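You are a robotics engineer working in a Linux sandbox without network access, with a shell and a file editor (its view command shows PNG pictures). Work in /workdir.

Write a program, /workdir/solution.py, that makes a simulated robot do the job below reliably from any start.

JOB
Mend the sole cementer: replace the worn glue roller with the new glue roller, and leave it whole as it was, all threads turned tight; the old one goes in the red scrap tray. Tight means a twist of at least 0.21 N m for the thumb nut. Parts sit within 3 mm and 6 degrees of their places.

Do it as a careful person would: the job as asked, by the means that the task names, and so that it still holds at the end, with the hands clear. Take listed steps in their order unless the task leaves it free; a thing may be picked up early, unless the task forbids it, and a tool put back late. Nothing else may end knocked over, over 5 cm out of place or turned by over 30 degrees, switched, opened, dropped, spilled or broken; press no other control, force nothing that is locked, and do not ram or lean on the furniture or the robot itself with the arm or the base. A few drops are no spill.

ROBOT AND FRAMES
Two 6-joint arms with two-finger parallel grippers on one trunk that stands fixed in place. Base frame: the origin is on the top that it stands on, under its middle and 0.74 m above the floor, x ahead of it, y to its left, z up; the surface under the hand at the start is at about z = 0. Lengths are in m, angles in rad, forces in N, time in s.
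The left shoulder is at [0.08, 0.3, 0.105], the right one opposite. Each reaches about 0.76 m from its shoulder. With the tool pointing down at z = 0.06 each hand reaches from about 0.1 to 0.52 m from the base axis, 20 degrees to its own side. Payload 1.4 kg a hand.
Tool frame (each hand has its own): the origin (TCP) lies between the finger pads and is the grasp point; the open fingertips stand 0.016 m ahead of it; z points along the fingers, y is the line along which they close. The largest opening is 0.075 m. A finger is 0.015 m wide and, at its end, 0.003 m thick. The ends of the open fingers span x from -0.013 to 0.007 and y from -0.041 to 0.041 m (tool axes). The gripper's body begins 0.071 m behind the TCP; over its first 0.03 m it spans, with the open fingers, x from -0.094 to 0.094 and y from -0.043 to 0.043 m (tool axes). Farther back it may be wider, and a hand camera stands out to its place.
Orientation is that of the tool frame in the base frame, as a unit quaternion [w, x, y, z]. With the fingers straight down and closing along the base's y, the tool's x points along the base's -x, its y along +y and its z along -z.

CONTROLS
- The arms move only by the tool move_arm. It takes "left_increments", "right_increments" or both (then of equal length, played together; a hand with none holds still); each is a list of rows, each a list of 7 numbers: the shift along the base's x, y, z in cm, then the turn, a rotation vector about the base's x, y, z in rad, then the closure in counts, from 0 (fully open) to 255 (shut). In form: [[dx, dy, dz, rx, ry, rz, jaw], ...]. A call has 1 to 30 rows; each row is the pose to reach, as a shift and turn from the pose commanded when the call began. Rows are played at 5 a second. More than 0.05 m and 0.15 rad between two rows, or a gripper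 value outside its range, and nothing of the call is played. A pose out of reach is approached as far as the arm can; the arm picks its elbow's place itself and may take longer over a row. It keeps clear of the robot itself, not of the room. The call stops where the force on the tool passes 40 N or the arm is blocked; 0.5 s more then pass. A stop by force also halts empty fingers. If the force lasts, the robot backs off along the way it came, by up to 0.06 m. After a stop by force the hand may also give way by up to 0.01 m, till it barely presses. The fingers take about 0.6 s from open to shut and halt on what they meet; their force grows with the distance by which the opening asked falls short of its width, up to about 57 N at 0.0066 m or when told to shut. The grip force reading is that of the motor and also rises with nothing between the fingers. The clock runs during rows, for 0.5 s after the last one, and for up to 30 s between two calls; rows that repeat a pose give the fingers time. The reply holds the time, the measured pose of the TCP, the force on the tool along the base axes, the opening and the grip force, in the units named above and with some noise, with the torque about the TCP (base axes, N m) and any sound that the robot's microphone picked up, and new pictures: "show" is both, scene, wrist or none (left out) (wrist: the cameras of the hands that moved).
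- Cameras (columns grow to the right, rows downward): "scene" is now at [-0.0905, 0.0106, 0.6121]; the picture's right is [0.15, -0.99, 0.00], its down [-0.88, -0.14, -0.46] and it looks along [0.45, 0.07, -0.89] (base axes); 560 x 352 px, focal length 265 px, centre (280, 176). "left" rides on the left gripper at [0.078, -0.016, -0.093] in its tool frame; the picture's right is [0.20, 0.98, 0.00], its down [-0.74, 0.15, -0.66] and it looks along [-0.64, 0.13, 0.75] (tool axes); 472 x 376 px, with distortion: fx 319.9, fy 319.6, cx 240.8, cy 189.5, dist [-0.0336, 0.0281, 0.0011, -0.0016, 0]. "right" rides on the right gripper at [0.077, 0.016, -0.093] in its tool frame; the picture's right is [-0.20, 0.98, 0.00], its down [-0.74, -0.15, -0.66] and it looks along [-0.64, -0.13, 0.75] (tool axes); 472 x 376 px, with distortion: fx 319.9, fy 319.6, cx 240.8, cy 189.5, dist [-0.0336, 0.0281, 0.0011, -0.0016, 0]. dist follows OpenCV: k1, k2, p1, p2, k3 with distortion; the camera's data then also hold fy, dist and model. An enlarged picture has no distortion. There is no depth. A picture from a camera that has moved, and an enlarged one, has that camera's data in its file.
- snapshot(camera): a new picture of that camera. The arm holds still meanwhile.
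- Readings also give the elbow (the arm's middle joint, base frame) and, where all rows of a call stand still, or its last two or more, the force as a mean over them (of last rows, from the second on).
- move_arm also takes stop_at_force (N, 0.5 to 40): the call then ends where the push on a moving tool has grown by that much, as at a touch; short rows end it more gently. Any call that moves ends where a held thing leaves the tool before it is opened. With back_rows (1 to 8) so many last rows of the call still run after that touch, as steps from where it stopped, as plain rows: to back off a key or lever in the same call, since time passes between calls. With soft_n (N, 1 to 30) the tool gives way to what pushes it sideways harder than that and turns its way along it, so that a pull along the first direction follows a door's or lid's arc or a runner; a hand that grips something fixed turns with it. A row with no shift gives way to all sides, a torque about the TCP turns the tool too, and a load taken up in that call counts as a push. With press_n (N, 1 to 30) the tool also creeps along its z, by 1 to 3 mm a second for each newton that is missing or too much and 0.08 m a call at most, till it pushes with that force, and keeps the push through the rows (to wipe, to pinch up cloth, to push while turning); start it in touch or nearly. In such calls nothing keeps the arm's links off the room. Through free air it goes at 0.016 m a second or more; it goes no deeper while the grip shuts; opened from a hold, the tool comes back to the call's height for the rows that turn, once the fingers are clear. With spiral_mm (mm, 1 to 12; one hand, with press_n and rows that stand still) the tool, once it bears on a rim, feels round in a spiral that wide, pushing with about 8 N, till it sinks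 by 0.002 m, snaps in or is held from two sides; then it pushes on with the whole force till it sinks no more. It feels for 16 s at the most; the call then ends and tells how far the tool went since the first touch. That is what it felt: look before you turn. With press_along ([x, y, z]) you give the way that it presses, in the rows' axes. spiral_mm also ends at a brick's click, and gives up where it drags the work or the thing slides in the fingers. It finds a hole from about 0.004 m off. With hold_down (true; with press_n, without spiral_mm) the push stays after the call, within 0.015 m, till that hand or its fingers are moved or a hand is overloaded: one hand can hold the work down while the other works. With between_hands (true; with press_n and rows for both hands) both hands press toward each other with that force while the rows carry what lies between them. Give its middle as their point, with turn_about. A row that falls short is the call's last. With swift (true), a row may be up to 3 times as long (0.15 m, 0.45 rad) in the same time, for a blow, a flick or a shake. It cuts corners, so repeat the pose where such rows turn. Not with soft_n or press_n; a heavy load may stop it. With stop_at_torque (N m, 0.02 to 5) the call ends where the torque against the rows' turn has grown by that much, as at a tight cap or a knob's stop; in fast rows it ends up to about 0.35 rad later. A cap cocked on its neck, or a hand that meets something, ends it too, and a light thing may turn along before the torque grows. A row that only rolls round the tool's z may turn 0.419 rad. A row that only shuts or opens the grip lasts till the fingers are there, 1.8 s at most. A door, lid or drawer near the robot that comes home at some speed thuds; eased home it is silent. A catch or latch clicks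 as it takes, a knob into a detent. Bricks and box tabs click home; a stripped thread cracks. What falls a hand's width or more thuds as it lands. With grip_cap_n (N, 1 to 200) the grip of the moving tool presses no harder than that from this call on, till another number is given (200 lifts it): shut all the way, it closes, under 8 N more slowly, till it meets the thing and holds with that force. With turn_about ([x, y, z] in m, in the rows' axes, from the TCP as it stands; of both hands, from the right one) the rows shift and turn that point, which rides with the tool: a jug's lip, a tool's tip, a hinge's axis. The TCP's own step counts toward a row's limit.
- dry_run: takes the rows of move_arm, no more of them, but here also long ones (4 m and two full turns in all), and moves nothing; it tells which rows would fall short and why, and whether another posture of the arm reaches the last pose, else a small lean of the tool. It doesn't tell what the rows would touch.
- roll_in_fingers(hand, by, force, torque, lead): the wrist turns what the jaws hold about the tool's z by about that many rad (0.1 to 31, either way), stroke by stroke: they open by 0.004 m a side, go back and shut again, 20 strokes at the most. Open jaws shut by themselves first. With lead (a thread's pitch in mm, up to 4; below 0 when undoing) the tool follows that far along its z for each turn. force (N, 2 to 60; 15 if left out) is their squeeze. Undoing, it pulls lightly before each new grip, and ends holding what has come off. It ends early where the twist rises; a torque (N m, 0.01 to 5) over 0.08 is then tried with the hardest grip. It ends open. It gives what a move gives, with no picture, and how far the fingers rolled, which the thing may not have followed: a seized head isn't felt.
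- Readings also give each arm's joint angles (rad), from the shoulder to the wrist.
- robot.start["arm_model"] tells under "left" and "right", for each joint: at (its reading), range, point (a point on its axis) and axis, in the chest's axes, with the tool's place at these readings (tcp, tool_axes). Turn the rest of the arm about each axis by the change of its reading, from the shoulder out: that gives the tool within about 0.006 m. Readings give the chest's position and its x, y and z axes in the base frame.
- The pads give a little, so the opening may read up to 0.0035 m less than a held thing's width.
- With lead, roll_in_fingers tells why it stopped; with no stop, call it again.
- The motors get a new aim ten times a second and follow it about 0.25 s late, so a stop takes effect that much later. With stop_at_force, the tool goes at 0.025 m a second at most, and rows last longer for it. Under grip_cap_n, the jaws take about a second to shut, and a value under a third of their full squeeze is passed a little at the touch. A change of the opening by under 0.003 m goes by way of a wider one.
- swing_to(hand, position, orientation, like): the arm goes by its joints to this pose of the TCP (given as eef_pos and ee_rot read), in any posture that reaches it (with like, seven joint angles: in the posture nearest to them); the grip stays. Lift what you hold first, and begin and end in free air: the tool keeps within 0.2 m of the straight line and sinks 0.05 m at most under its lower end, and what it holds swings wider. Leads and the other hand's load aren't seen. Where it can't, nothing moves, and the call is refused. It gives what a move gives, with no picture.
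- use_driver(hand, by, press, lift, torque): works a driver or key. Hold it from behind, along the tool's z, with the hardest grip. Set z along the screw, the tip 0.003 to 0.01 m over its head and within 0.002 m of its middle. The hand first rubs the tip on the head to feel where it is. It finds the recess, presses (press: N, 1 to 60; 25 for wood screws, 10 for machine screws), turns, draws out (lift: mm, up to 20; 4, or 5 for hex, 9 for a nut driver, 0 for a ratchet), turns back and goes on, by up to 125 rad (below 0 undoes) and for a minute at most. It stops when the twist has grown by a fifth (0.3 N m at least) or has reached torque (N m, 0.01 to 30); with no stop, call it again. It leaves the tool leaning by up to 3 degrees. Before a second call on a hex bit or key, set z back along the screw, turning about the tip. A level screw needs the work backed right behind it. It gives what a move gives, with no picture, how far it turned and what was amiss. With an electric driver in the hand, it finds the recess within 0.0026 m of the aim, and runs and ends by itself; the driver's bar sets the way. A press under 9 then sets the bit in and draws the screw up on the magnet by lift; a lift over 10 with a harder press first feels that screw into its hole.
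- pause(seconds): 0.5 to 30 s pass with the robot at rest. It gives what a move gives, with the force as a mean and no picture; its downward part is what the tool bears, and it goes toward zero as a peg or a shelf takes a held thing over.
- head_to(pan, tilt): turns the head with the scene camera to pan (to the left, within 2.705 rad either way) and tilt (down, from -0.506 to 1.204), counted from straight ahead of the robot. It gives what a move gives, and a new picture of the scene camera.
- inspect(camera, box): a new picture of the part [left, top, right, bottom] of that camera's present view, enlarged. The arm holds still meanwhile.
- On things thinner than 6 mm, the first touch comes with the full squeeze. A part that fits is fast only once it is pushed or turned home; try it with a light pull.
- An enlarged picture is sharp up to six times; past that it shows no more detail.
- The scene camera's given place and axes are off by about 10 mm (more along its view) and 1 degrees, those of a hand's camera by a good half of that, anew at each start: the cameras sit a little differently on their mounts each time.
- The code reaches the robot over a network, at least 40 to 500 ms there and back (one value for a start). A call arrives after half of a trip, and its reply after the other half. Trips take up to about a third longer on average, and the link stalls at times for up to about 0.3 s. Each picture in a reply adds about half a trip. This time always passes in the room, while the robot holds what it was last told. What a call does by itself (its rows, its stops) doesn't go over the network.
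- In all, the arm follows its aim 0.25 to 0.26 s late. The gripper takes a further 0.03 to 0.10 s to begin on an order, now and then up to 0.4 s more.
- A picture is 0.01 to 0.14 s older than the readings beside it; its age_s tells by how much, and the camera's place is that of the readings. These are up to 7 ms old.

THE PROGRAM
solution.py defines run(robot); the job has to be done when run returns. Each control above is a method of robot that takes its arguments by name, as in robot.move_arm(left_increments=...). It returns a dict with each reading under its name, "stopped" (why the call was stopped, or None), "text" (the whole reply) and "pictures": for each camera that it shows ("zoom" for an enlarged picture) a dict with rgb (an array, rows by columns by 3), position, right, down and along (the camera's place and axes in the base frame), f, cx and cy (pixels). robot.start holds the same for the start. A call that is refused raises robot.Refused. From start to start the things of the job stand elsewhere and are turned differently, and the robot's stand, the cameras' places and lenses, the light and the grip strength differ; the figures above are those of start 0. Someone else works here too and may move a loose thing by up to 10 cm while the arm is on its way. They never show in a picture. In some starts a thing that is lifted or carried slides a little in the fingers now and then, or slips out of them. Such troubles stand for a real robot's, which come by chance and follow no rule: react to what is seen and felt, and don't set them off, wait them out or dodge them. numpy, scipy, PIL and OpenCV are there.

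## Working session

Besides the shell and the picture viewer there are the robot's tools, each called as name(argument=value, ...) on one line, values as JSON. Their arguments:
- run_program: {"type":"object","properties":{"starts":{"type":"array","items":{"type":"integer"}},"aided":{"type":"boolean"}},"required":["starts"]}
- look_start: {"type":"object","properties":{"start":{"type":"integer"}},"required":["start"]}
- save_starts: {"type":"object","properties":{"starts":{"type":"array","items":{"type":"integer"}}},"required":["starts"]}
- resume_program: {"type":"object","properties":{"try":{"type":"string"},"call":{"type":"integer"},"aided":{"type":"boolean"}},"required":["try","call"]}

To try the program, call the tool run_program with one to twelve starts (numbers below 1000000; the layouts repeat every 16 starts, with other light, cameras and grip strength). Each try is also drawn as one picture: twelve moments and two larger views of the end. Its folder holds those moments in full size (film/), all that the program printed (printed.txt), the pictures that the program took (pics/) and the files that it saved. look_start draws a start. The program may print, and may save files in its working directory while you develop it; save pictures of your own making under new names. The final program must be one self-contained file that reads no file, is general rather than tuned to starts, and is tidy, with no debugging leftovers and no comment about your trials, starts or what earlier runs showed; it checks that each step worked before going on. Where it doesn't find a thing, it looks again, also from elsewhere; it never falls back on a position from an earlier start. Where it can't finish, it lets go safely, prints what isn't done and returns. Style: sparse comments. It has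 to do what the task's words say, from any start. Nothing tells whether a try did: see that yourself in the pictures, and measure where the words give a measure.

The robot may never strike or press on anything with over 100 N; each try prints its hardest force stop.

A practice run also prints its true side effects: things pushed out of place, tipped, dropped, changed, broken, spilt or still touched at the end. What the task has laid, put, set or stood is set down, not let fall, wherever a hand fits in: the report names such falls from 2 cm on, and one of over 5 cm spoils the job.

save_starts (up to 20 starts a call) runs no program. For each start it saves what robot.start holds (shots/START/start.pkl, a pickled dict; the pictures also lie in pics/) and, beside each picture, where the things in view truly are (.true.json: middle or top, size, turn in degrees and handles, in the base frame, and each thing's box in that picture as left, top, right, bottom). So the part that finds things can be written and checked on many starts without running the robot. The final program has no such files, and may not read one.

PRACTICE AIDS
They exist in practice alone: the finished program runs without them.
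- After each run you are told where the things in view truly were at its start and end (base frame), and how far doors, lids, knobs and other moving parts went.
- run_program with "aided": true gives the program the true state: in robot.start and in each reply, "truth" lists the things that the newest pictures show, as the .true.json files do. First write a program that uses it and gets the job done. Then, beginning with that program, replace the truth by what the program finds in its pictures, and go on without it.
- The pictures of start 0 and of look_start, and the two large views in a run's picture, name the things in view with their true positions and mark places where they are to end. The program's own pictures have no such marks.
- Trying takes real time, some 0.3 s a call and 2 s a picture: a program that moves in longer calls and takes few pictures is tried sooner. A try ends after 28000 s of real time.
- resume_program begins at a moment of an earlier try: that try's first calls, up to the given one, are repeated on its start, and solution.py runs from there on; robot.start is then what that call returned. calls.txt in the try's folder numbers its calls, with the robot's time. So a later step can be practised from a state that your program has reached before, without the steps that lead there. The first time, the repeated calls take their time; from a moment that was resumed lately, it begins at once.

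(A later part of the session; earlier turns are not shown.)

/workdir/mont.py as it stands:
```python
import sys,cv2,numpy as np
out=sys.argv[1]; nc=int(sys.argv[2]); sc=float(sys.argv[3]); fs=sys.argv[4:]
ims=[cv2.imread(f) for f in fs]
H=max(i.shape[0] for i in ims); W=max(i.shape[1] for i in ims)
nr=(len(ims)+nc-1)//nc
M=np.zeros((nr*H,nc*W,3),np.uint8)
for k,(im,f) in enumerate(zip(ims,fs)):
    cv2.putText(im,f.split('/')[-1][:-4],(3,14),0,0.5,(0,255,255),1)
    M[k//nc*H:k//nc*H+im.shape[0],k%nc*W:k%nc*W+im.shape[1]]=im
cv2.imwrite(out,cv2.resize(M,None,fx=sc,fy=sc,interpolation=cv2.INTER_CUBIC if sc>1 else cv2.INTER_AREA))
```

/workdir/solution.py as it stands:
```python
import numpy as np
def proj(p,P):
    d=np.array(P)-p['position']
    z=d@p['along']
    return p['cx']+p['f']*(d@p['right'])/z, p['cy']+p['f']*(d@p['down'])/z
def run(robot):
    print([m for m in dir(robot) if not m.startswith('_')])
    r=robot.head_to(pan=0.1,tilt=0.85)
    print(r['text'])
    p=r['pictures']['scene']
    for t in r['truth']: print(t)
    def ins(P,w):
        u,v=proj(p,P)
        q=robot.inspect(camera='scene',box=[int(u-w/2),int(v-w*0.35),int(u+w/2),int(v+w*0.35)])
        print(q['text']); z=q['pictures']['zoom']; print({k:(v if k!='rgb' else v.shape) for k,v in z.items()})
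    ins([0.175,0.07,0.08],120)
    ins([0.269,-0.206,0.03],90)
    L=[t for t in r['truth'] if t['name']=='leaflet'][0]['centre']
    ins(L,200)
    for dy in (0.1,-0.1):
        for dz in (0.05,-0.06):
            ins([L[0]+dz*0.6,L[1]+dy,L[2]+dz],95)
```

View /workdir/tmp/a.png

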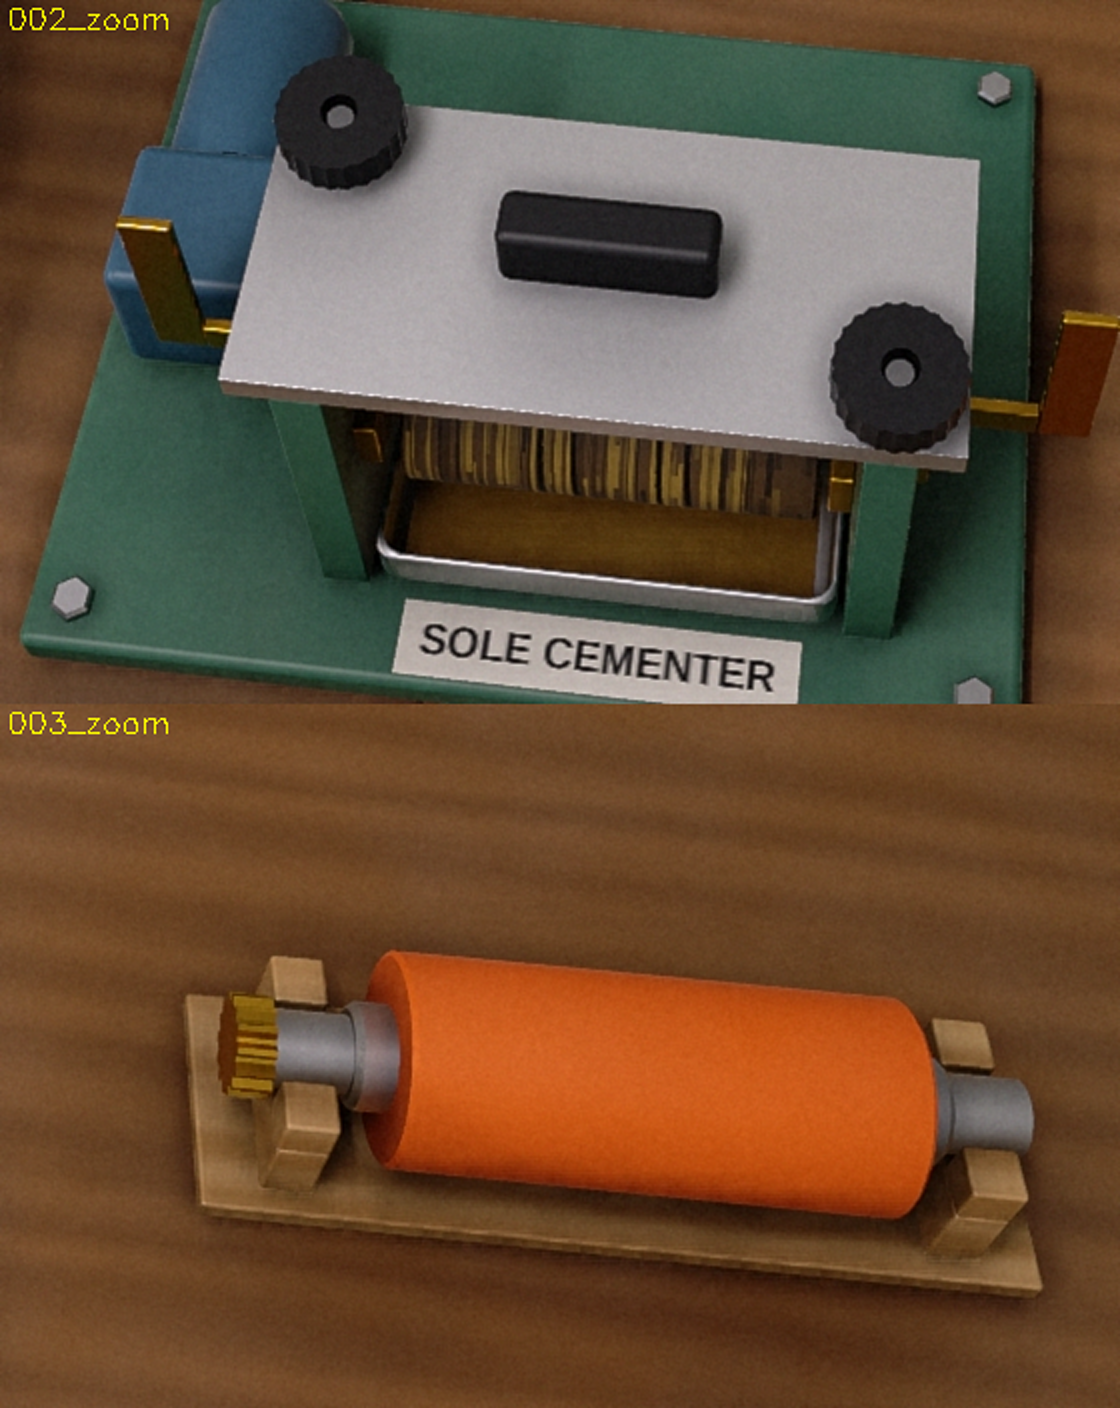

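View /workdir/tmp/b.png

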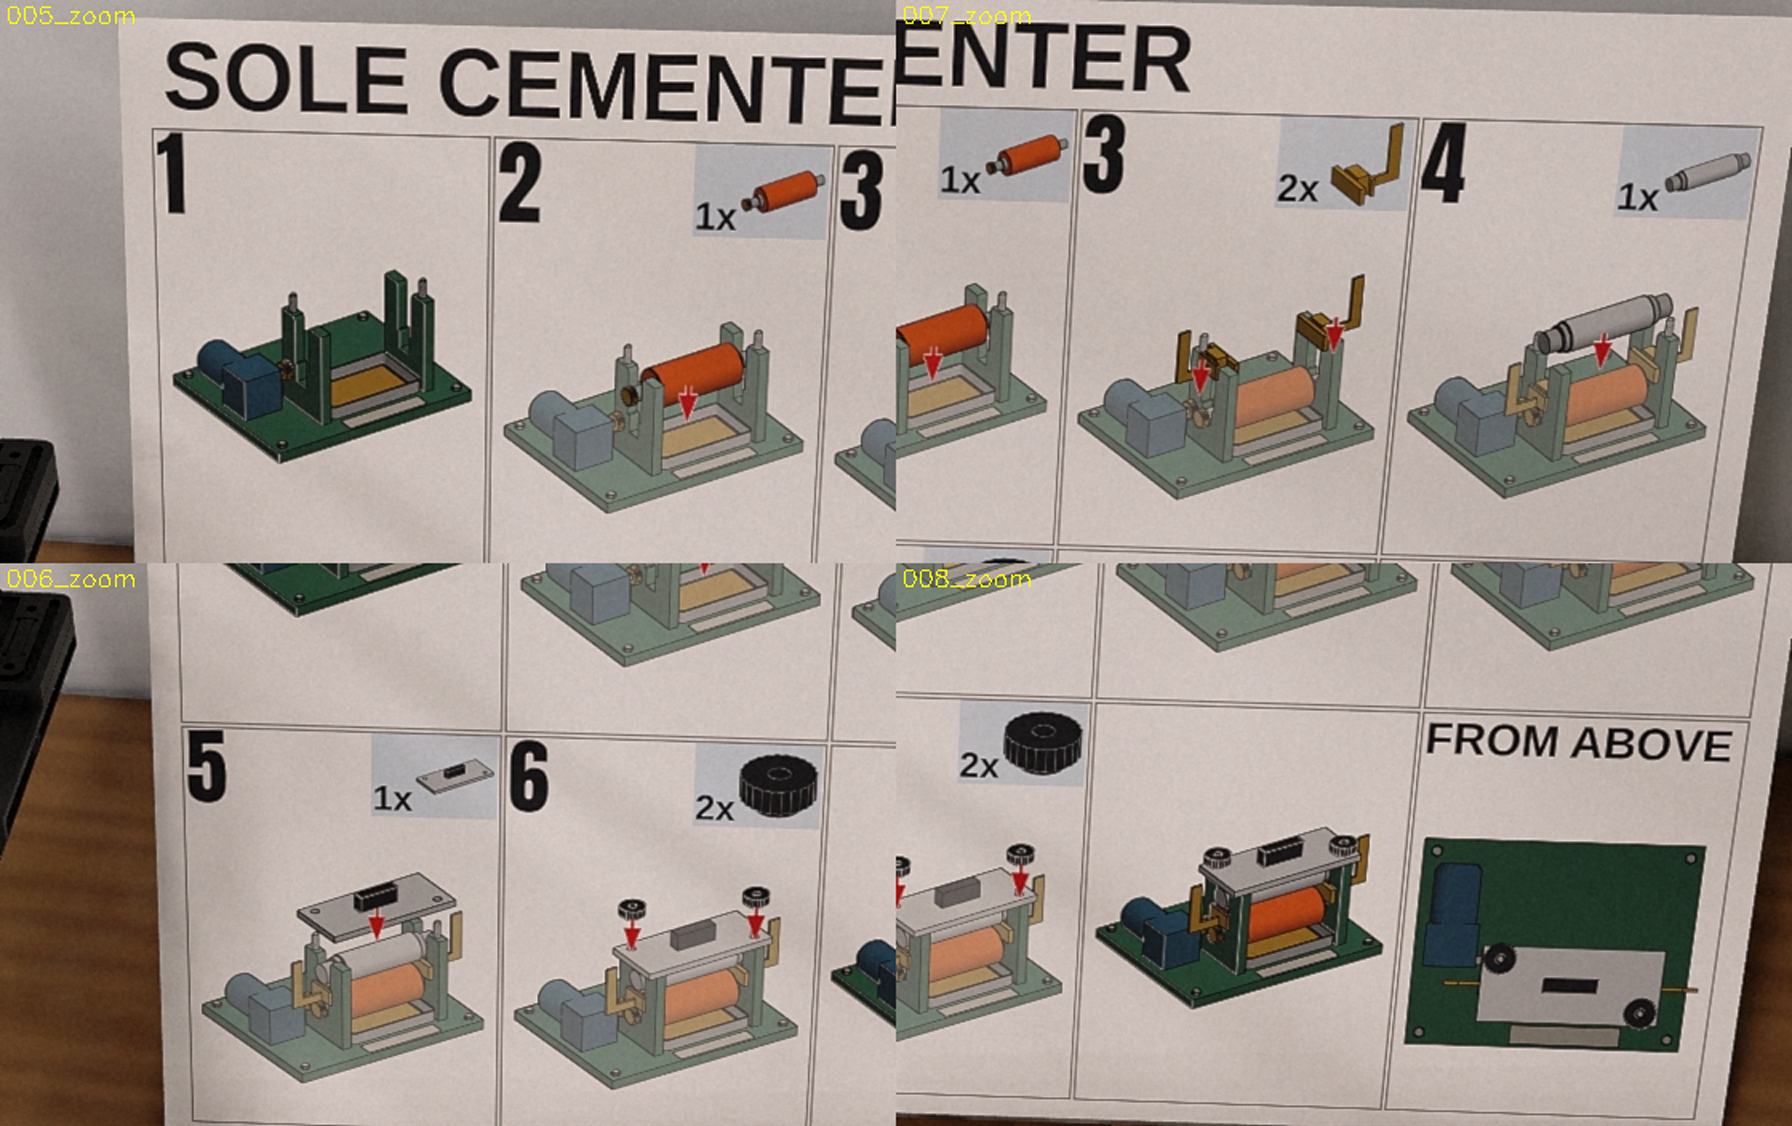

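View /workdir/runs/003_start13/film.png

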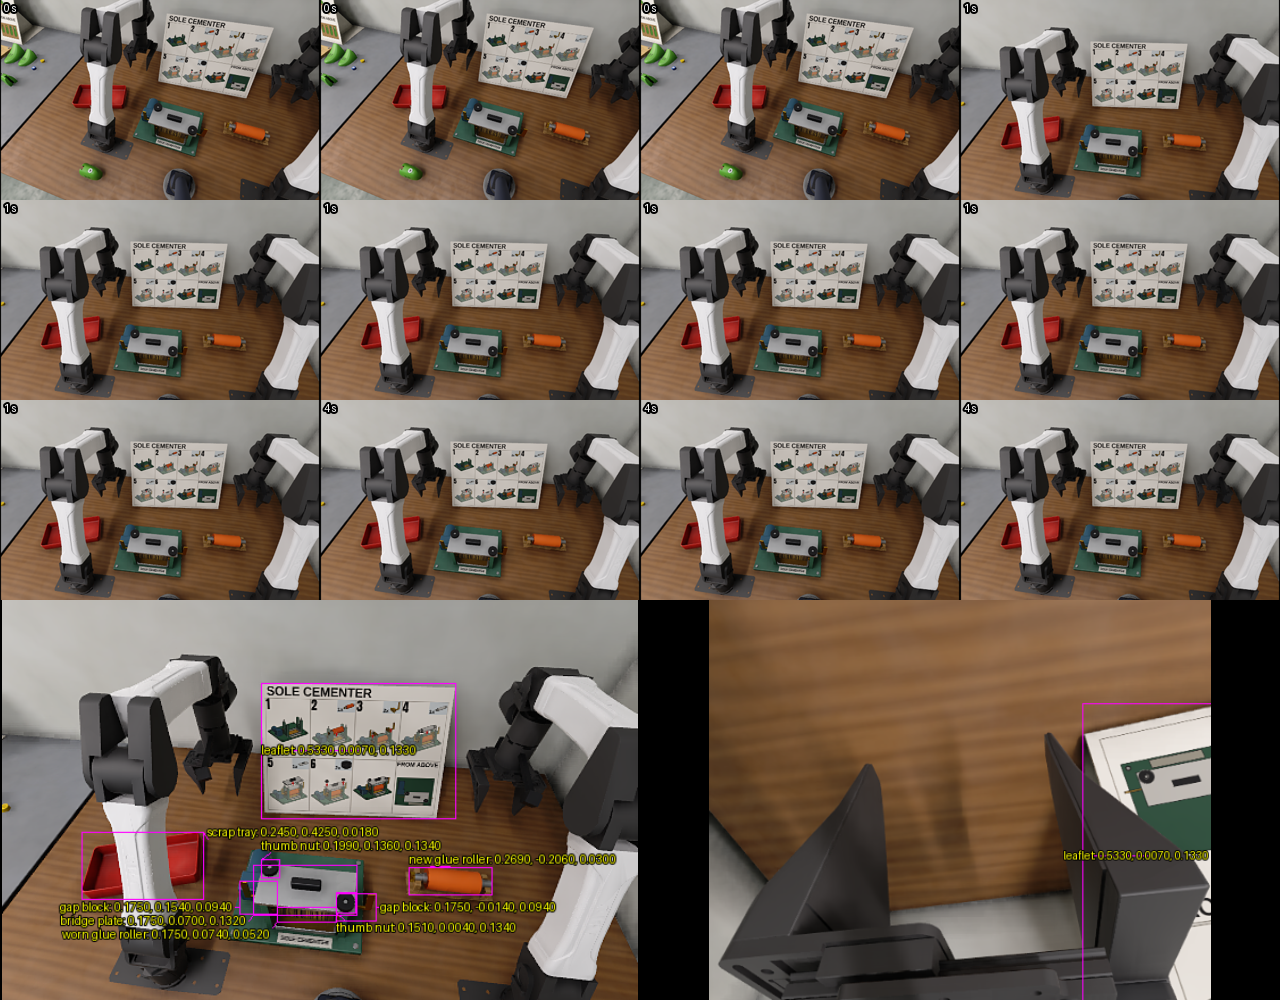

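```bash
cd /workdir
cat > kin.py <<'E'
import numpy as np,pickle
from scipy.spatial.transform import Rotation as Rot
from scipy.optimize import least_squares
st=pickle.load(open('/workdir/shots/0/start.pkl','rb'))
AM=st['arm_model']
def fk(side,q,all_=False,AM=AM):
    m=AM[side]; R=np.eye(3); t=np.zeros(3); pts=[]
    for i in range(7):
        a=np.array(m['axis'][i]); p=np.array(m['point'][i])
        pts.append(R@p+t+[0,0,.105])
        if not a.any(): continue
        Ri=Rot.from_rotvec(a/np.linalg.norm(a)*(q[i]-m['at'][i])).as_matrix()
        t=t+R@(p-Ri@p); R=R@Ri
    P=R@m['tcp']+t+[0,0,.105]; Rt=R@np.array(m['tool_axes']).T
    return (P,Rt,pts) if all_ else (P,Rt)
idx=[0,1,3,4,5,6]
def ik(side,P,R):
    m=AM[side]; rg=np.array(m['range'])[idx]
    def full(x):
        q=np.zeros(7); q[idx]=x; return q
    def f(x):
        p,r=fk(side,full(x)); return np.r_[p-P,0.2*Rot.from_matrix(r@R.T).as_rotvec()]
    x0=np.array(m['at'])[idx]
    s=least_squares(f,x0,bounds=(rg[:,0],rg[:,1]))
    return full(s.x),np.linalg.norm(s.fun)
def down(yaw,lean=0):
    return Rot.from_euler('z',yaw,degrees=True).as_matrix()@Rot.from_euler('y',-lean,degrees=True).as_matrix()@np.diag([-1.,1,-1])
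if __name__=='__main__':
    np.set_printoptions(precision=3,suppress=True)
    q=st['left_ee_rot']; print(Rot.from_quat(q[1:]+q[:1]).as_matrix()); print(fk('left',st['left_joint angles']))
    print(fk('left',[0,0,0,np.pi/2,np.pi/2,np.pi/2,0],True))
    for side,yaw in(('left',-90),('right',90)):
      for name,xy in dict(c=(.175,.07),n1=(.151,.004),n2=(.199,.136),g1=(.175,-.039),g2=(.175,.179),new=(.269,-.206),a=(.36,0.0),b=(.36,.15),d=(.17,-.1)).items():
        out=[]
        for lean in (0,10,20,30):
            ok=[z for z in np.arange(0.0,0.26,0.005) if ik(side,np.array([*xy,z]),down(yaw,lean))[1]<3e-4]
            out.append((round(min(ok),3),round(max(ok),3)) if ok else None)
        print(side,name,[None if o is None else tuple(map(float,o)) for o in out])
E
time python3 kin.py; python3 -c "
import numpy,scipy,cv2;print(numpy.__version__,scipy.__version__,cv2.__version__)"; python3 -c "import matplotlib"
```

```text
[[-0.999 -0.002 -0.034]
 [-0.002  1.    -0.006]
 [ 0.034 -0.006 -0.999]]
(array([0.393, 0.296, 0.124]), array([[-0.999, -0.003, -0.032],
       [-0.003,  1.   , -0.004],
       [ 0.033, -0.004, -0.999]]))
(array([0.281, 0.3  , 0.189]), array([[-1.,  0.,  0.],
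       [ 0.,  1.,  0.],
       [ 0., -0., -1.]]), [array([0.06 , 0.3  , 0.064]), array([0.08 , 0.3  , 0.105]), array([0.08 , 0.3  , 0.105]), array([0.08 , 0.3  , 0.369]), array([0.325, 0.3  , 0.429]), array([0.364, 0.3  , 0.355]), array([0.325, 0.3  , 0.32 ])])
left c [(0.0, 0.175), (0.0, 0.21), (0.0, 0.25), (0.0, 0.255)]
left n1 [(0.0, 0.165), (0.0, 0.21), (0.0, 0.255), (0.0, 0.255)]
left n2 [(0.0, 0.175), (0.0, 0.205), (0.0, 0.23), (0.0, 0.255)]
left g1 [(0.0, 0.14), (0.0, 0.195), (0.0, 0.24), (0.0, 0.255)]
left g2 [(0.0, 0.17), (0.0, 0.19), (0.0, 0.21), (0.0, 0.225)]
left new [None, None, (0.0, 0.025), (0.0, 0.12)]
left a [(0.0, 0.1), (0.0, 0.145), (0.0, 0.19), (0.0, 0.23)]
left b [(0.0, 0.16), (0.0, 0.185), (0.0, 0.205), (0.0, 0.22)]
left d [(0.0, 0.095), (0.0, 0.16), (0.0, 0.215), (0.0, 0.255)]
right c [(0.0, 0.12), (0.0, 0.18), (0.0, 0.23), (0.0, 0.255)]
right n1 [(0.0, 0.16), (0.0, 0.205), (0.0, 0.25), (0.0, 0.255)]
right n2 [(0.0, 0.04), (0.0, 0.12), (0.0, 0.18), (0.0, 0.24)]
right g1 [(0.0, 0.17), (0.0, 0.21), (0.0, 0.25), (0.0, 0.255)]
right g2 [None, (0.0, 0.065), (0.0, 0.145), (0.0, 0.21)]
right new [(0.0, 0.18), (0.0, 0.19), (0.0, 0.2), (0.0, 0.205)]
right a [(0.0, 0.1), (0.0, 0.145), (0.0, 0.19), (0.0, 0.23)]
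right b [None, None, (0.0, 0.035), (0.0, 0.12)]
right d [(0.0, 0.18), (0.0, 0.21), (0.0, 0.245), (0.0, 0.255)]
2.3.5 1.16.1 4.12.0
real	0m45.039s
user	0m45.046s
sys	0m0.088s
Traceback (most recent call last):
  File "<string>", line 1, in <module>
    import matplotlib
ModuleNotFoundError: No module named 'matplotlib'
```

```bash
cd /workdir; cat > base0.py <<'E'
import numpy as np, pickle, time
from scipy.spatial.transform import Rotation as Rot
np.set_printoptions(precision=4,suppress=True,linewidth=200)
def proj(p,P):
    d=np.array(P)-p['position']
    z=d@p['along']
    return p['cx']+p['f']*(d@p['right'])/z, p['cy']+p['f']*(d@p['down'])/z
def down(yaw,lean=0):
    return Rot.from_euler('z',yaw,degrees=True).as_matrix()@Rot.from_euler('y',-lean,degrees=True).as_matrix()@np.diag([-1.,1,-1])
class Bot:
    def __init__(s,robot):
        s.r=robot; s.last=dict(robot.start); s.log=[('start',{},robot.start)]; s.jaw={'left':0,'right':0}; s.pics=dict(robot.start.get('pictures',{}))
    def call(s,name,**k):
        r=getattr(s.r,name)(**k); s.last.update(r); s.log.append((name,k,r)); s.pics.update(r.get('pictures',{})); return r
    def pose(s,h):
        q=s.last[h+'_ee_rot']; return np.array(s.last[h+'_eef_pos']),Rot.from_quat([*q[1:],q[0]]).as_matrix()
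    def rel(s,h,d,rv=(0,0,0),step=0.03,hold=0,**k):
        d=np.array(d,float); rv=np.array(rv,float)
        n=int(max(1,np.ceil(np.linalg.norm(d)/step),np.ceil(np.linalg.norm(rv)/0.13)))
        rows=[[*(d*100*min(i,n)/n),*(rv*min(i,n)/n),s.jaw[h]] for i in range(1,n+1+hold)]
        return s.call('move_arm',**{h+'_increments':[[float(x) for x in r] for r in rows]},**k)
    def go(s,h,P,R,it=1,**k):
        for i in range(it):
            p,r=s.pose(h); s.rel(h,P-p,Rot.from_matrix(R@r.T).as_rotvec(),**k)
            p,r=s.pose(h); print('go',h,np.array(P),'err',(p-P)*1e3,np.degrees(Rot.from_matrix(r@R.T).as_rotvec()),s.last['stopped'],s.last[h+'_contact_force'])
    def zoom(s,cam,P,w):
        u,v=proj(s.pics[cam],P); H,W=s.pics[cam]['rgb'].shape[:2]; h=w*H/W
        return s.call('inspect',camera=cam,box=[int(u-w/2),int(v-h/2),int(u+w/2),int(v+h/2)])
    def save(s): pickle.dump(s.log,open('log.pkl','wb'))
E
cat > exp.py <<'E'
def run(robot):
    b=Bot(robot)
    try:
        b.call('head_to',pan=0.15,tilt=1.1)
        b.zoom('scene',[0.19,0.07,0.06],150)
        b.go('left',np.array([0.27,0.29,0.19]),down(-10,10))
        b.go('left',np.array([0.175,0.14,0.21]),down(-90,20))
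        print(b.last['text'])
        b.call('snapshot',camera='left'); print(b.last['text'])
        b.go('left',np.array([0.175,0.07,0.175]),down(-90,0),3)
        b.call('snapshot',camera='left'); b.call('snapshot',camera='scene'); b.zoom('scene',[0.175,0.07,0.14],130)
        b.go('right',np.array([0.269,-0.206,0.14]),down(90,0),3)
        b.call('snapshot',camera='right')
        b.go('right',np.array([0.175,-0.1,0.15]),down(90,25),2)
        b.call('snapshot',camera='right')
        for ax in range(3):
            for sg in (1,1,1,1,1,1,-1,-1,-1,-1,-1,-1):
                d=np.zeros(3); d[ax]=0.001*sg
                p0=b.pose('right')[0]; b.rel('right',d); print(ax,sg,(b.pose('right')[0]-p0)*1e3,b.last['right_contact_force'],b.last['right_joint angles'])
        b.go('left',np.array([0.2,0.2,0.2]),down(-70,20))
        b.call('snapshot',camera='left')
        b.go('right',np.array([0.175,-0.02,0.17]),down(90,5),2)
        b.call('snapshot',camera='right')
        b.go('right',np.array([0.26,-0.04,0.14]),down(130,15),2)
        b.call('snapshot',camera='right')
        b.call('snapshot',camera='scene')
    finally: b.save()
E
cat base0.py exp.py > solution.py
```

```text
(no output)
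```

run_program(starts=[0], aided=true)

```text
start 0: the program ran to its end; ended at 53 s after 63 calls; force stops 0; side effects: none; picture: runs/004_start0/film.png
truly, at the start (base frame, m): new glue roller middle [0.269, -0.206, 0.03], turned -90.0 degrees; bridge plate middle [0.175, 0.07, 0.132], turned -90.0 degrees; gap block middle [0.175, -0.014, 0.094], turned -90.0 degrees; gap block middle [0.175, 0.154, 0.094], turned 90.0 degrees; thumb nut middle [0.151, 0.004, 0.134], turned -90.0 degrees; thumb nut middle [0.199, 0.136, 0.134], turned -90.0 degrees; worn glue roller middle [0.175, 0.074, 0.052], turned -90.0 degrees; red scrap tray top [0.262, 0.386, 0.004], turned -124.0 degrees; scrap tray middle [0.262, 0.386, 0.018], turned -124.0 degrees; leaflet middle [0.538, 0.087, 0.133], turned -90.0 degrees
truly, at the end (base frame, m): new glue roller middle [0.269, -0.206, 0.03], turned -90.0 degrees; pressure roller middle [0.175, 0.07, 0.098], turned -90.0 degrees; bridge plate middle [0.175, 0.07, 0.132], turned -90.0 degrees; gap block middle [0.175, -0.014, 0.094], turned -90.0 degrees; gap block middle [0.175, 0.154, 0.094], turned 90.0 degrees; thumb nut middle [0.151, 0.004, 0.134], turned -90.0 degrees; thumb nut middle [0.199, 0.136, 0.134], turned -90.0 degrees; worn glue roller middle [0.175, 0.074, 0.052], turned -90.0 degrees; red scrap tray top [0.262, 0.386, 0.004], turned -124.0 degrees; scrap tray middle [0.262, 0.386, 0.018], turned -124.0 degrees; leaflet middle [0.538, 0.087, 0.133], turned -90.0 degrees; heel block middle [-0.05, 0.29, 0.032], turned 179.0 degrees
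 0.0, 1.955, 1.241, 1.372, -0.714]
1 1 [0. 0. 0.] [3.0, -0.1, 0.1] [0.84, -0.272, 0.0, 1.955, 1.241, 1.372, -0.714]
1 1 [ 0.   0.1 -0.1] [2.4, -0.4, 0.8] [0.84, -0.272, 0.0, 1.955, 1.239, 1.372, -0.714]
1 1 [-0.1  0.3  0.2] [2.3, 0.2, 1.0] [0.84, -0.272, 0.0, 1.955, 1.239, 1.372, -0.714]
1 1 [0. 0. 0.] [1.5, -0.9, 1.2] [0.84, -0.272, 0.0, 1.955, 1.239, 1.372, -0.714]
1 1 [0. 0. 0.] [1.9, -0.2, 1.9] [0.84, -0.272, 0.0, 1.955, 1.239, 1.372, -0.714]
1 -1 [ 0.  -0.1  0. ] [2.9, -0.2, 2.0] [0.84, -0.272, 0.0, 1.955, 1.239, 1.372, -0.714]
1 -1 [-0.1 -0.2  0.1] [3.3, 0.8, 1.1] [0.84, -0.274, 0.0, 1.957, 1.239, 1.372, -0.714]
1 -1 [ 0.2 -0.6  0.1] [1.3, 0.4, 1.7] [0.838, -0.278, 0.0, 1.958, 1.239, 1.372, -0.716]
1 -1 [-0.7 -0.8  0. ] [1.6, 1.4, 2.0] [0.838, -0.281, 0.0, 1.962, 1.239, 1.372, -0.716]
1 -1 [ 0.  -0.7 -0.6] [1.2, 1.6, 2.3] [0.836, -0.283, 0.0, 1.965, 1.239, 1.37, -0.716]
1 -1 [-0.3 -0.7  0.7] [0.9, 2.2, 1.9] [0.834, -0.29, 0.0, 1.967, 1.239, 1.37, -0.716]
2 1 [ 0.2 -0.3  0.3] [0.4, 1.6, 0.2] [0.834, -0.291, 0.0, 1.967, 1.239, 1.37, -0.717]
2 1 [ 0.  -0.2  0. ] [-0.1, 1.0, 0.5] [0.833, -0.29, 0.0, 1.965, 1.241, 1.37, -0.719]
2 1 [-0.6 -0.4 -0.1] [-0.2, 1.4, -0.7] [0.834, -0.291, 0.0, 1.965, 1.243, 1.372, -0.719]
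2 1 [-0.5 -0.8  0. ] [-1.2, 0.0, -0.7] [0.833, -0.291, 0.0, 1.965, 1.248, 1.37, -0.719]
2 1 [-0.4 -0.2  0.5] [-1.4, -0.4, -2.0] [0.834, -0.291, 0.0, 1.963, 1.251, 1.37, -0.719]
2 1 [-0.1 -0.3  0.1] [-0.2, 0.1, -1.8] [0.833, -0.291, 0.0, 1.963, 1.253, 1.37, -0.719]
2 -1 [0.  0.1 0.1] [-0.1, -0.4, -2.5] [0.833, -0.291, 0.0, 1.962, 1.253, 1.37, -0.719]
2 -1 [0. 0. 0.] [-1.0, -0.1, -1.1] [0.833, -0.291, 0.0, 1.962, 1.253, 1.37, -0.719]
2 -1 [0.1 0.  0. ] [-0.1, -0.3, -1.1] [0.833, -0.291, 0.0, 1.962, 1.251, 1.37, -0.719]
2 -1 [0. 0. 0.] [0.1, 0.0, -0.5] [0.833, -0.291, 0.0, 1.962, 1.251, 1.37, -0.719]
2 -1 [ 0.5  0.5 -0.1] [0.9, 1.1, 0.6] [0.833, -0.291, 0.0, 1.963, 1.248, 1.37, -0.719]
2 -1 [ 0.   0.  -0.1] [0.0, 0.7, 1.5] [0.833, -0.291, 0.0, 1.963, 1.248, 1.37, -0.719]
go left [0.2 0.2 0.2] err [ 2.  -2.9  3.3] [ 0.3011 -0.4457  0.1938] None [0.2, -1.5, 2.7]
go right [ 0.175 -0.02   0.17 ] err [-0.2 -1.3 -0.6] [1.0809 0.3765 0.6654] None [-2.0, -5.3, -3.7]
go right [ 0.175 -0.02   0.17 ] err [ 0.1  0.6 -1. ] [ 0.0249  0.0106 -0.2428] None [-0.1, -2.8, -2.7]
go right [ 0.26 -0.04  0.14] err [0.1 1.7 1.6] [-0.6168 -0.8686 -0.4812] None [1.6, 4.4, 2.9]
go right [ 0.26 -0.04  0.14] err [ 0.7 -0.5 -0.9] [-0.096   0.142  -0.1091] None [0.8, 2.2, 1.5]
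```

```bash
cd /workdir; d=$(ls -d runs/* | tail -1); ls $d $d/pics | grep -v json | tr '\n' ' '; cat $d/printed.txt
```

```text
runs/004_start0: calls.txt film film.png log.pkl pics printed.txt solution.py  runs/004_start0/pics: 000_left.png 000_right.png 000_scene.png 001_scene.png 002_zoom.png 005_left.png 010_left.png 011_scene.png 012_zoom.png 017_right.png 020_right.png 063_left.png 067_right.png 070_right.png 071_scene.png go left [0.27 0.29 0.19] err [4.9 2.1 1.5] [ 0.2695 -0.7357  0.9274] None [2.1, 0.3, 2.2]
go left [0.175 0.14  0.21 ] err [-5.6  2.4 -3.8] [ 1.6082  0.6384 -0.1126] None [-1.0, 1.5, -2.8]
time: 5.7
left_eef_pos: [0.1694, 0.1424, 0.2062]
left_ee_rot: [0.109, 0.698, 0.698, -0.117]
left_contact_force: [-1.0, 1.5, -2.8]
left_ft_torque: [0.04, -0.03, 0.02]
left_width: 0.075
left_gripper_force: 0.0
left_joint angles: [0.922, -0.339, 0.0, 1.761, 1.466, 1.37, -0.623]
left_elbow: [0.0189, 0.3539, 0.354]
right_eef_pos: [0.3996, -0.2951, 0.1265]
right_ee_rot: [-0.01, 0.003, 1.0, 0.004]
right_contact_force: [0.6, 0.7, 0.4]
right_ft_torque: [0.0, 0.03, 0.05]
right_width: 0.075
right_gripper_force: 0.0
right_joint angles: [0.009, 0.463, 0.0, 1.251, 1.449, 1.564, 0.016]
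right_elbow: [0.1981, -0.2991, 0.341]
left joints allow a turn about the tool's z of: [1.396, -2.967]
chest position: [-0.0, 0.0, 0.105]
chest axes: [[1.0, 0.0, 0.0], [0.0, 1.0, 0.0], [0.0, 0.0, 1.0]]
head pan, tilt: [0.148, 1.098]
taken
go left [0.175 0.07  0.175] err [ 0.9 -3.3  0.2] [-1.3776 -0.081  -0.9724] None [-1.6, 4.2, -3.6]
go left [0.175 0.07  0.175] err [ 0.4 -0.5  0.6] [-0.3242 -0.3242 -0.1621] None [-0.2, 1.9, -1.7]
go left [0.175 0.07  0.175] err [ 0.3  0.3 -0.2] [0.3242 0.1621 0.3242] None [-0.7, 1.8, -2.4]
go right [ 0.269 -0.206  0.14 ] err [ 2.5  2.1 -0.2] [ 0.4052 -0.081  -0.6483] None [2.6, 1.0, 2.6]
go right [ 0.269 -0.206  0.14 ] err [-0.2 -0.5 -0.2] [-0.     -0.3242  0.    ] None [3.5, 1.3, 2.5]
go right [ 0.269 -0.206  0.14 ] err [-1.5 -1.1 -0.1] [-0.2431  0.081   0.    ] None [0.4, -0.2, -0.2]
go right [ 0.175 -0.1    0.15 ] err [ 27.8 -34.5  -1.2] [-8.0065  0.1146  0.6067] None [3.1, -1.0, 2.0]
go right [ 0.175 -0.1    0.15 ] err [ 27.5 -34.5  -1.2] [-7.9946  0.009   0.3344] None [2.2, -0.6, 0.2]
0 1 [ 0.5  0.7 -0.3] [1.9, -0.3, 1.7] [0.84, -0.278, 0.0, 1.955, 1.241, 1.372, -0.716]
0 1 [0.1 0.  0. ] [-0.4, -0.1, 1.3] [0.84, -0.276, 0.0, 1.953, 1.241, 1.372, -0.716]
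0 1 [ 0.3 -0.2  0.1] [-1.1, 0.4, 0.1] [0.838, -0.276, 0.0, 1.953, 1.241, 1.372, -0.716]
0 1 [ 0.1  0.1 -0.2] [-0.4, 0.7, -0.2] [0.836, -0.276, 0.0, 1.953, 1.241, 1.372, -0.716]
0 1 [ 0.5 -0.2 -0.1] [-1.5, -0.3, 0.1] [0.834, -0.274, 0.0, 1.953, 1.241, 1.372, -0.717]
0 1 [ 1.  -0.3 -0.6] [-1.5, -0.4, 0.3] [0.831, -0.271, 0.0, 1.953, 1.241, 1.372, -0.721]
0 -1 [-0.3  0.2  0. ] [-0.3, 0.0, 0.2] [0.833, -0.271, 0.0, 1.953, 1.241, 1.372, -0.721]
0 -1 [-0.3  0.2  0.2] [1.2, 0.1, -0.5] [0.836, -0.271, 0.0, 1.953, 1.241, 1.372, -0.721]
0 -1 [-0.2  0.1  0. ] [0.7, -0.8, 0.9] [0.836, -0.271, 0.0, 1.953, 1.241, 1.372, -0.719]
0 -1 [-0.8  0.4 -0.4] [0.6, -0.3, 0.5] [0.84, -0.272, 0.0, 1.953, 1.241, 1.372, -0.719]
0 -1 [ 0.  -0.1  0. ] [1.2, 0.5, 0.5] [0.84, -0.272, 0.0, 1.955, 1.241, 1.372, -0.719]
0 -1 [-0.2  0.   0. ] [2.5, 0.9, 1.8] [0.84, -0.272, 0.0, 1.955, 1.241, 1.372, -0.717]
1 1 [-0.3  0.   0. ] [2.8, 0.1, 1.1] [0.84, -0.272, 0.0, 1.955, 1.241, 1.372, -0.714]
1 1 [0. 0. 0.] [3.0, -0.1, 0.1] [0.84, -0.272, 0.0, 1.955, 1.241, 1.372, -0.714]
1 1 [ 0.   0.1 -0.1] [2.4, -0.4, 0.8] [0.84, -0.272, 0.0, 1.955, 1.239, 1.372, -0.714]
1 1 [-0.1  0.3  0.2] [2.3, 0.2, 1.0] [0.84, -0.272, 0.0, 1.955, 1.239, 1.372, -0.714]
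1 1 [0. 0. 0.] [1.5, -0.9, 1.2] [0.84, -0.272, 0.0, 1.955, 1.239, 1.372, -0.714]
1 1 [0. 0. 0.] [1.9, -0.2, 1.9] [0.84, -0.272, 0.0, 1.955, 1.239, 1.372, -0.714]
1 -1 [ 0.  -0.1  0. ] [2.9, -0.2, 2.0] [0.84, -0.272, 0.0, 1.955, 1.239, 1.372, -0.714]
1 -1 [-0.1 -0.2  0.1] [3.3, 0.8, 1.1] [0.84, -0.274, 0.0, 1.957, 1.239, 1.372, -0.714]
1 -1 [ 0.2 -0.6  0.1] [1.3, 0.4, 1.7] [0.838, -0.278, 0.0, 1.958, 1.239, 1.372, -0.716]
1 -1 [-0.7 -0.8  0. ] [1.6, 1.4, 2.0] [0.838, -0.281, 0.0, 1.962, 1.239, 1.372, -0.716]
1 -1 [ 0.  -0.7 -0.6] [1.2, 1.6, 2.3] [0.836, -0.283, 0.0, 1.965, 1.239, 1.37, -0.716]
1 -1 [-0.3 -0.7  0.7] [0.9, 2.2, 1.9] [0.834, -0.29, 0.0, 1.967, 1.239, 1.37, -0.716]
2 1 [ 0.2 -0.3  0.3] [0.4, 1.6, 0.2] [0.834, -0.291, 0.0, 1.967, 1.239, 1.37, -0.717]
2 1 [ 0.  -0.2  0. ] [-0.1, 1.0, 0.5] [0.833, -0.29, 0.0, 1.965, 1.241, 1.37, -0.719]
2 1 [-0.6 -0.4 -0.1] [-0.2, 1.4, -0.7] [0.834, -0.291, 0.0, 1.965, 1.243, 1.372, -0.719]
2 1 [-0.5 -0.8  0. ] [-1.2, 0.0, -0.7] [0.833, -0.291, 0.0, 1.965, 1.248, 1.37, -0.719]
2 1 [-0.4 -0.2  0.5] [-1.4, -0.4, -2.0] [0.834, -0.291, 0.0, 1.963, 1.251, 1.37, -0.719]
2 1 [-0.1 -0.3  0.1] [-0.2, 0.1, -1.8] [0.833, -0.291, 0.0, 1.963, 1.253, 1.37, -0.719]
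2 -1 [0.  0.1 0.1] [-0.1, -0.4, -2.5] [0.833, -0.291, 0.0, 1.962, 1.253, 1.37, -0.719]
2 -1 [0. 0. 0.] [-1.0, -0.1, -1.1] [0.833, -0.291, 0.0, 1.962, 1.253, 1.37, -0.719]
2 -1 [0.1 0.  0. ] [-0.1, -0.3, -1.1] [0.833, -0.291, 0.0, 1.962, 1.251, 1.37, -0.719]
2 -1 [0. 0. 0.] [0.1, 0.0, -0.5] [0.833, -0.291, 0.0, 1.962, 1.251, 1.37, -0.719]
2 -1 [ 0.5  0.5 -0.1] [0.9, 1.1, 0.6] [0.833, -0.291, 0.0, 1.963, 1.248, 1.37, -0.719]
2 -1 [ 0.   0.  -0.1] [0.0, 0.7, 1.5] [0.833, -0.291, 0.0, 1.963, 1.248, 1.37, -0.719]
go left [0.2 0.2 0.2] err [ 2.  -2.9  3.3] [ 0.3011 -0.4457  0.1938] None [0.2, -1.5, 2.7]
go right [ 0.175 -0.02   0.17 ] err [-0.2 -1.3 -0.6] [1.0809 0.3765 0.6654] None [-2.0, -5.3, -3.7]
go right [ 0.175 -0.02   0.17 ] err [ 0.1  0.6 -1. ] [ 0.0249  0.0106 -0.2428] None [-0.1, -2.8, -2.7]
go right [ 0.26 -0.04  0.14] err [0.1 1.7 1.6] [-0.6168 -0.8686 -0.4812] None [1.6, 4.4, 2.9]
go right [ 0.26 -0.04  0.14] err [ 0.7 -0.5 -0.9] [-0.096   0.142  -0.1091] None [0.8, 2.2, 1.5]
```

```bash
cd /workdir; d=runs/004_start0; python3 -c "
import pickle
L=pickle.load(open('$d/log.pkl','rb'))
import re
for n,k,r in L[15:19]:
  print(n,[l for l in r['text'].split('\n') if not re.match('(left_|right_|chest|time|head)',l)], r['stopped'])
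print(L[17][2].keys())
"; python3 mont.py tmp/a.png 3 1.3 $d/pics/{005_left,010_left,063_left,017_right,067_right,070_right}.png; python3 mont.py tmp/b.png 2 1.5 $d/pics/{002_zoom,011_scene,012_zoom,071_scene}.png
```

```text
snapshot ['taken'] None
move_arm ['right hand out of reach, approached as far as the arm can: row 4 (row 4: the arm would meet the other arm; short by 0.012 m and 0.035 rad)', "right joints allow a turn about the tool's z of: [2.967, 0.0]"] None
move_arm ['right hand out of reach, approached as far as the arm can: row 1 (row 1: the arm would meet the other arm; short by 0.023 m and 0.07 rad)', "right joints allow a turn about the tool's z of: [2.967, 0.0]"] None
snapshot ['taken'] None
dict_keys(['stopped', 'text', 'time', 'left_eef_pos', 'left_ee_rot', 'left_contact_force', 'left_ft_torque', 'left_width', 'left_gripper_force', 'left_joint angles', 'left_elbow', 'right_eef_pos', 'right_ee_rot', 'right_contact_force', 'right_ft_torque', 'right_width', 'right_gripper_force', 'right_joint angles', 'right_elbow', 'right hand out of reach, approached as far as the arm can', "right joints allow a turn about the tool's z of", 'chest position', 'chest axes', 'head pan, tilt', 'truth', 'pictures'])
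```

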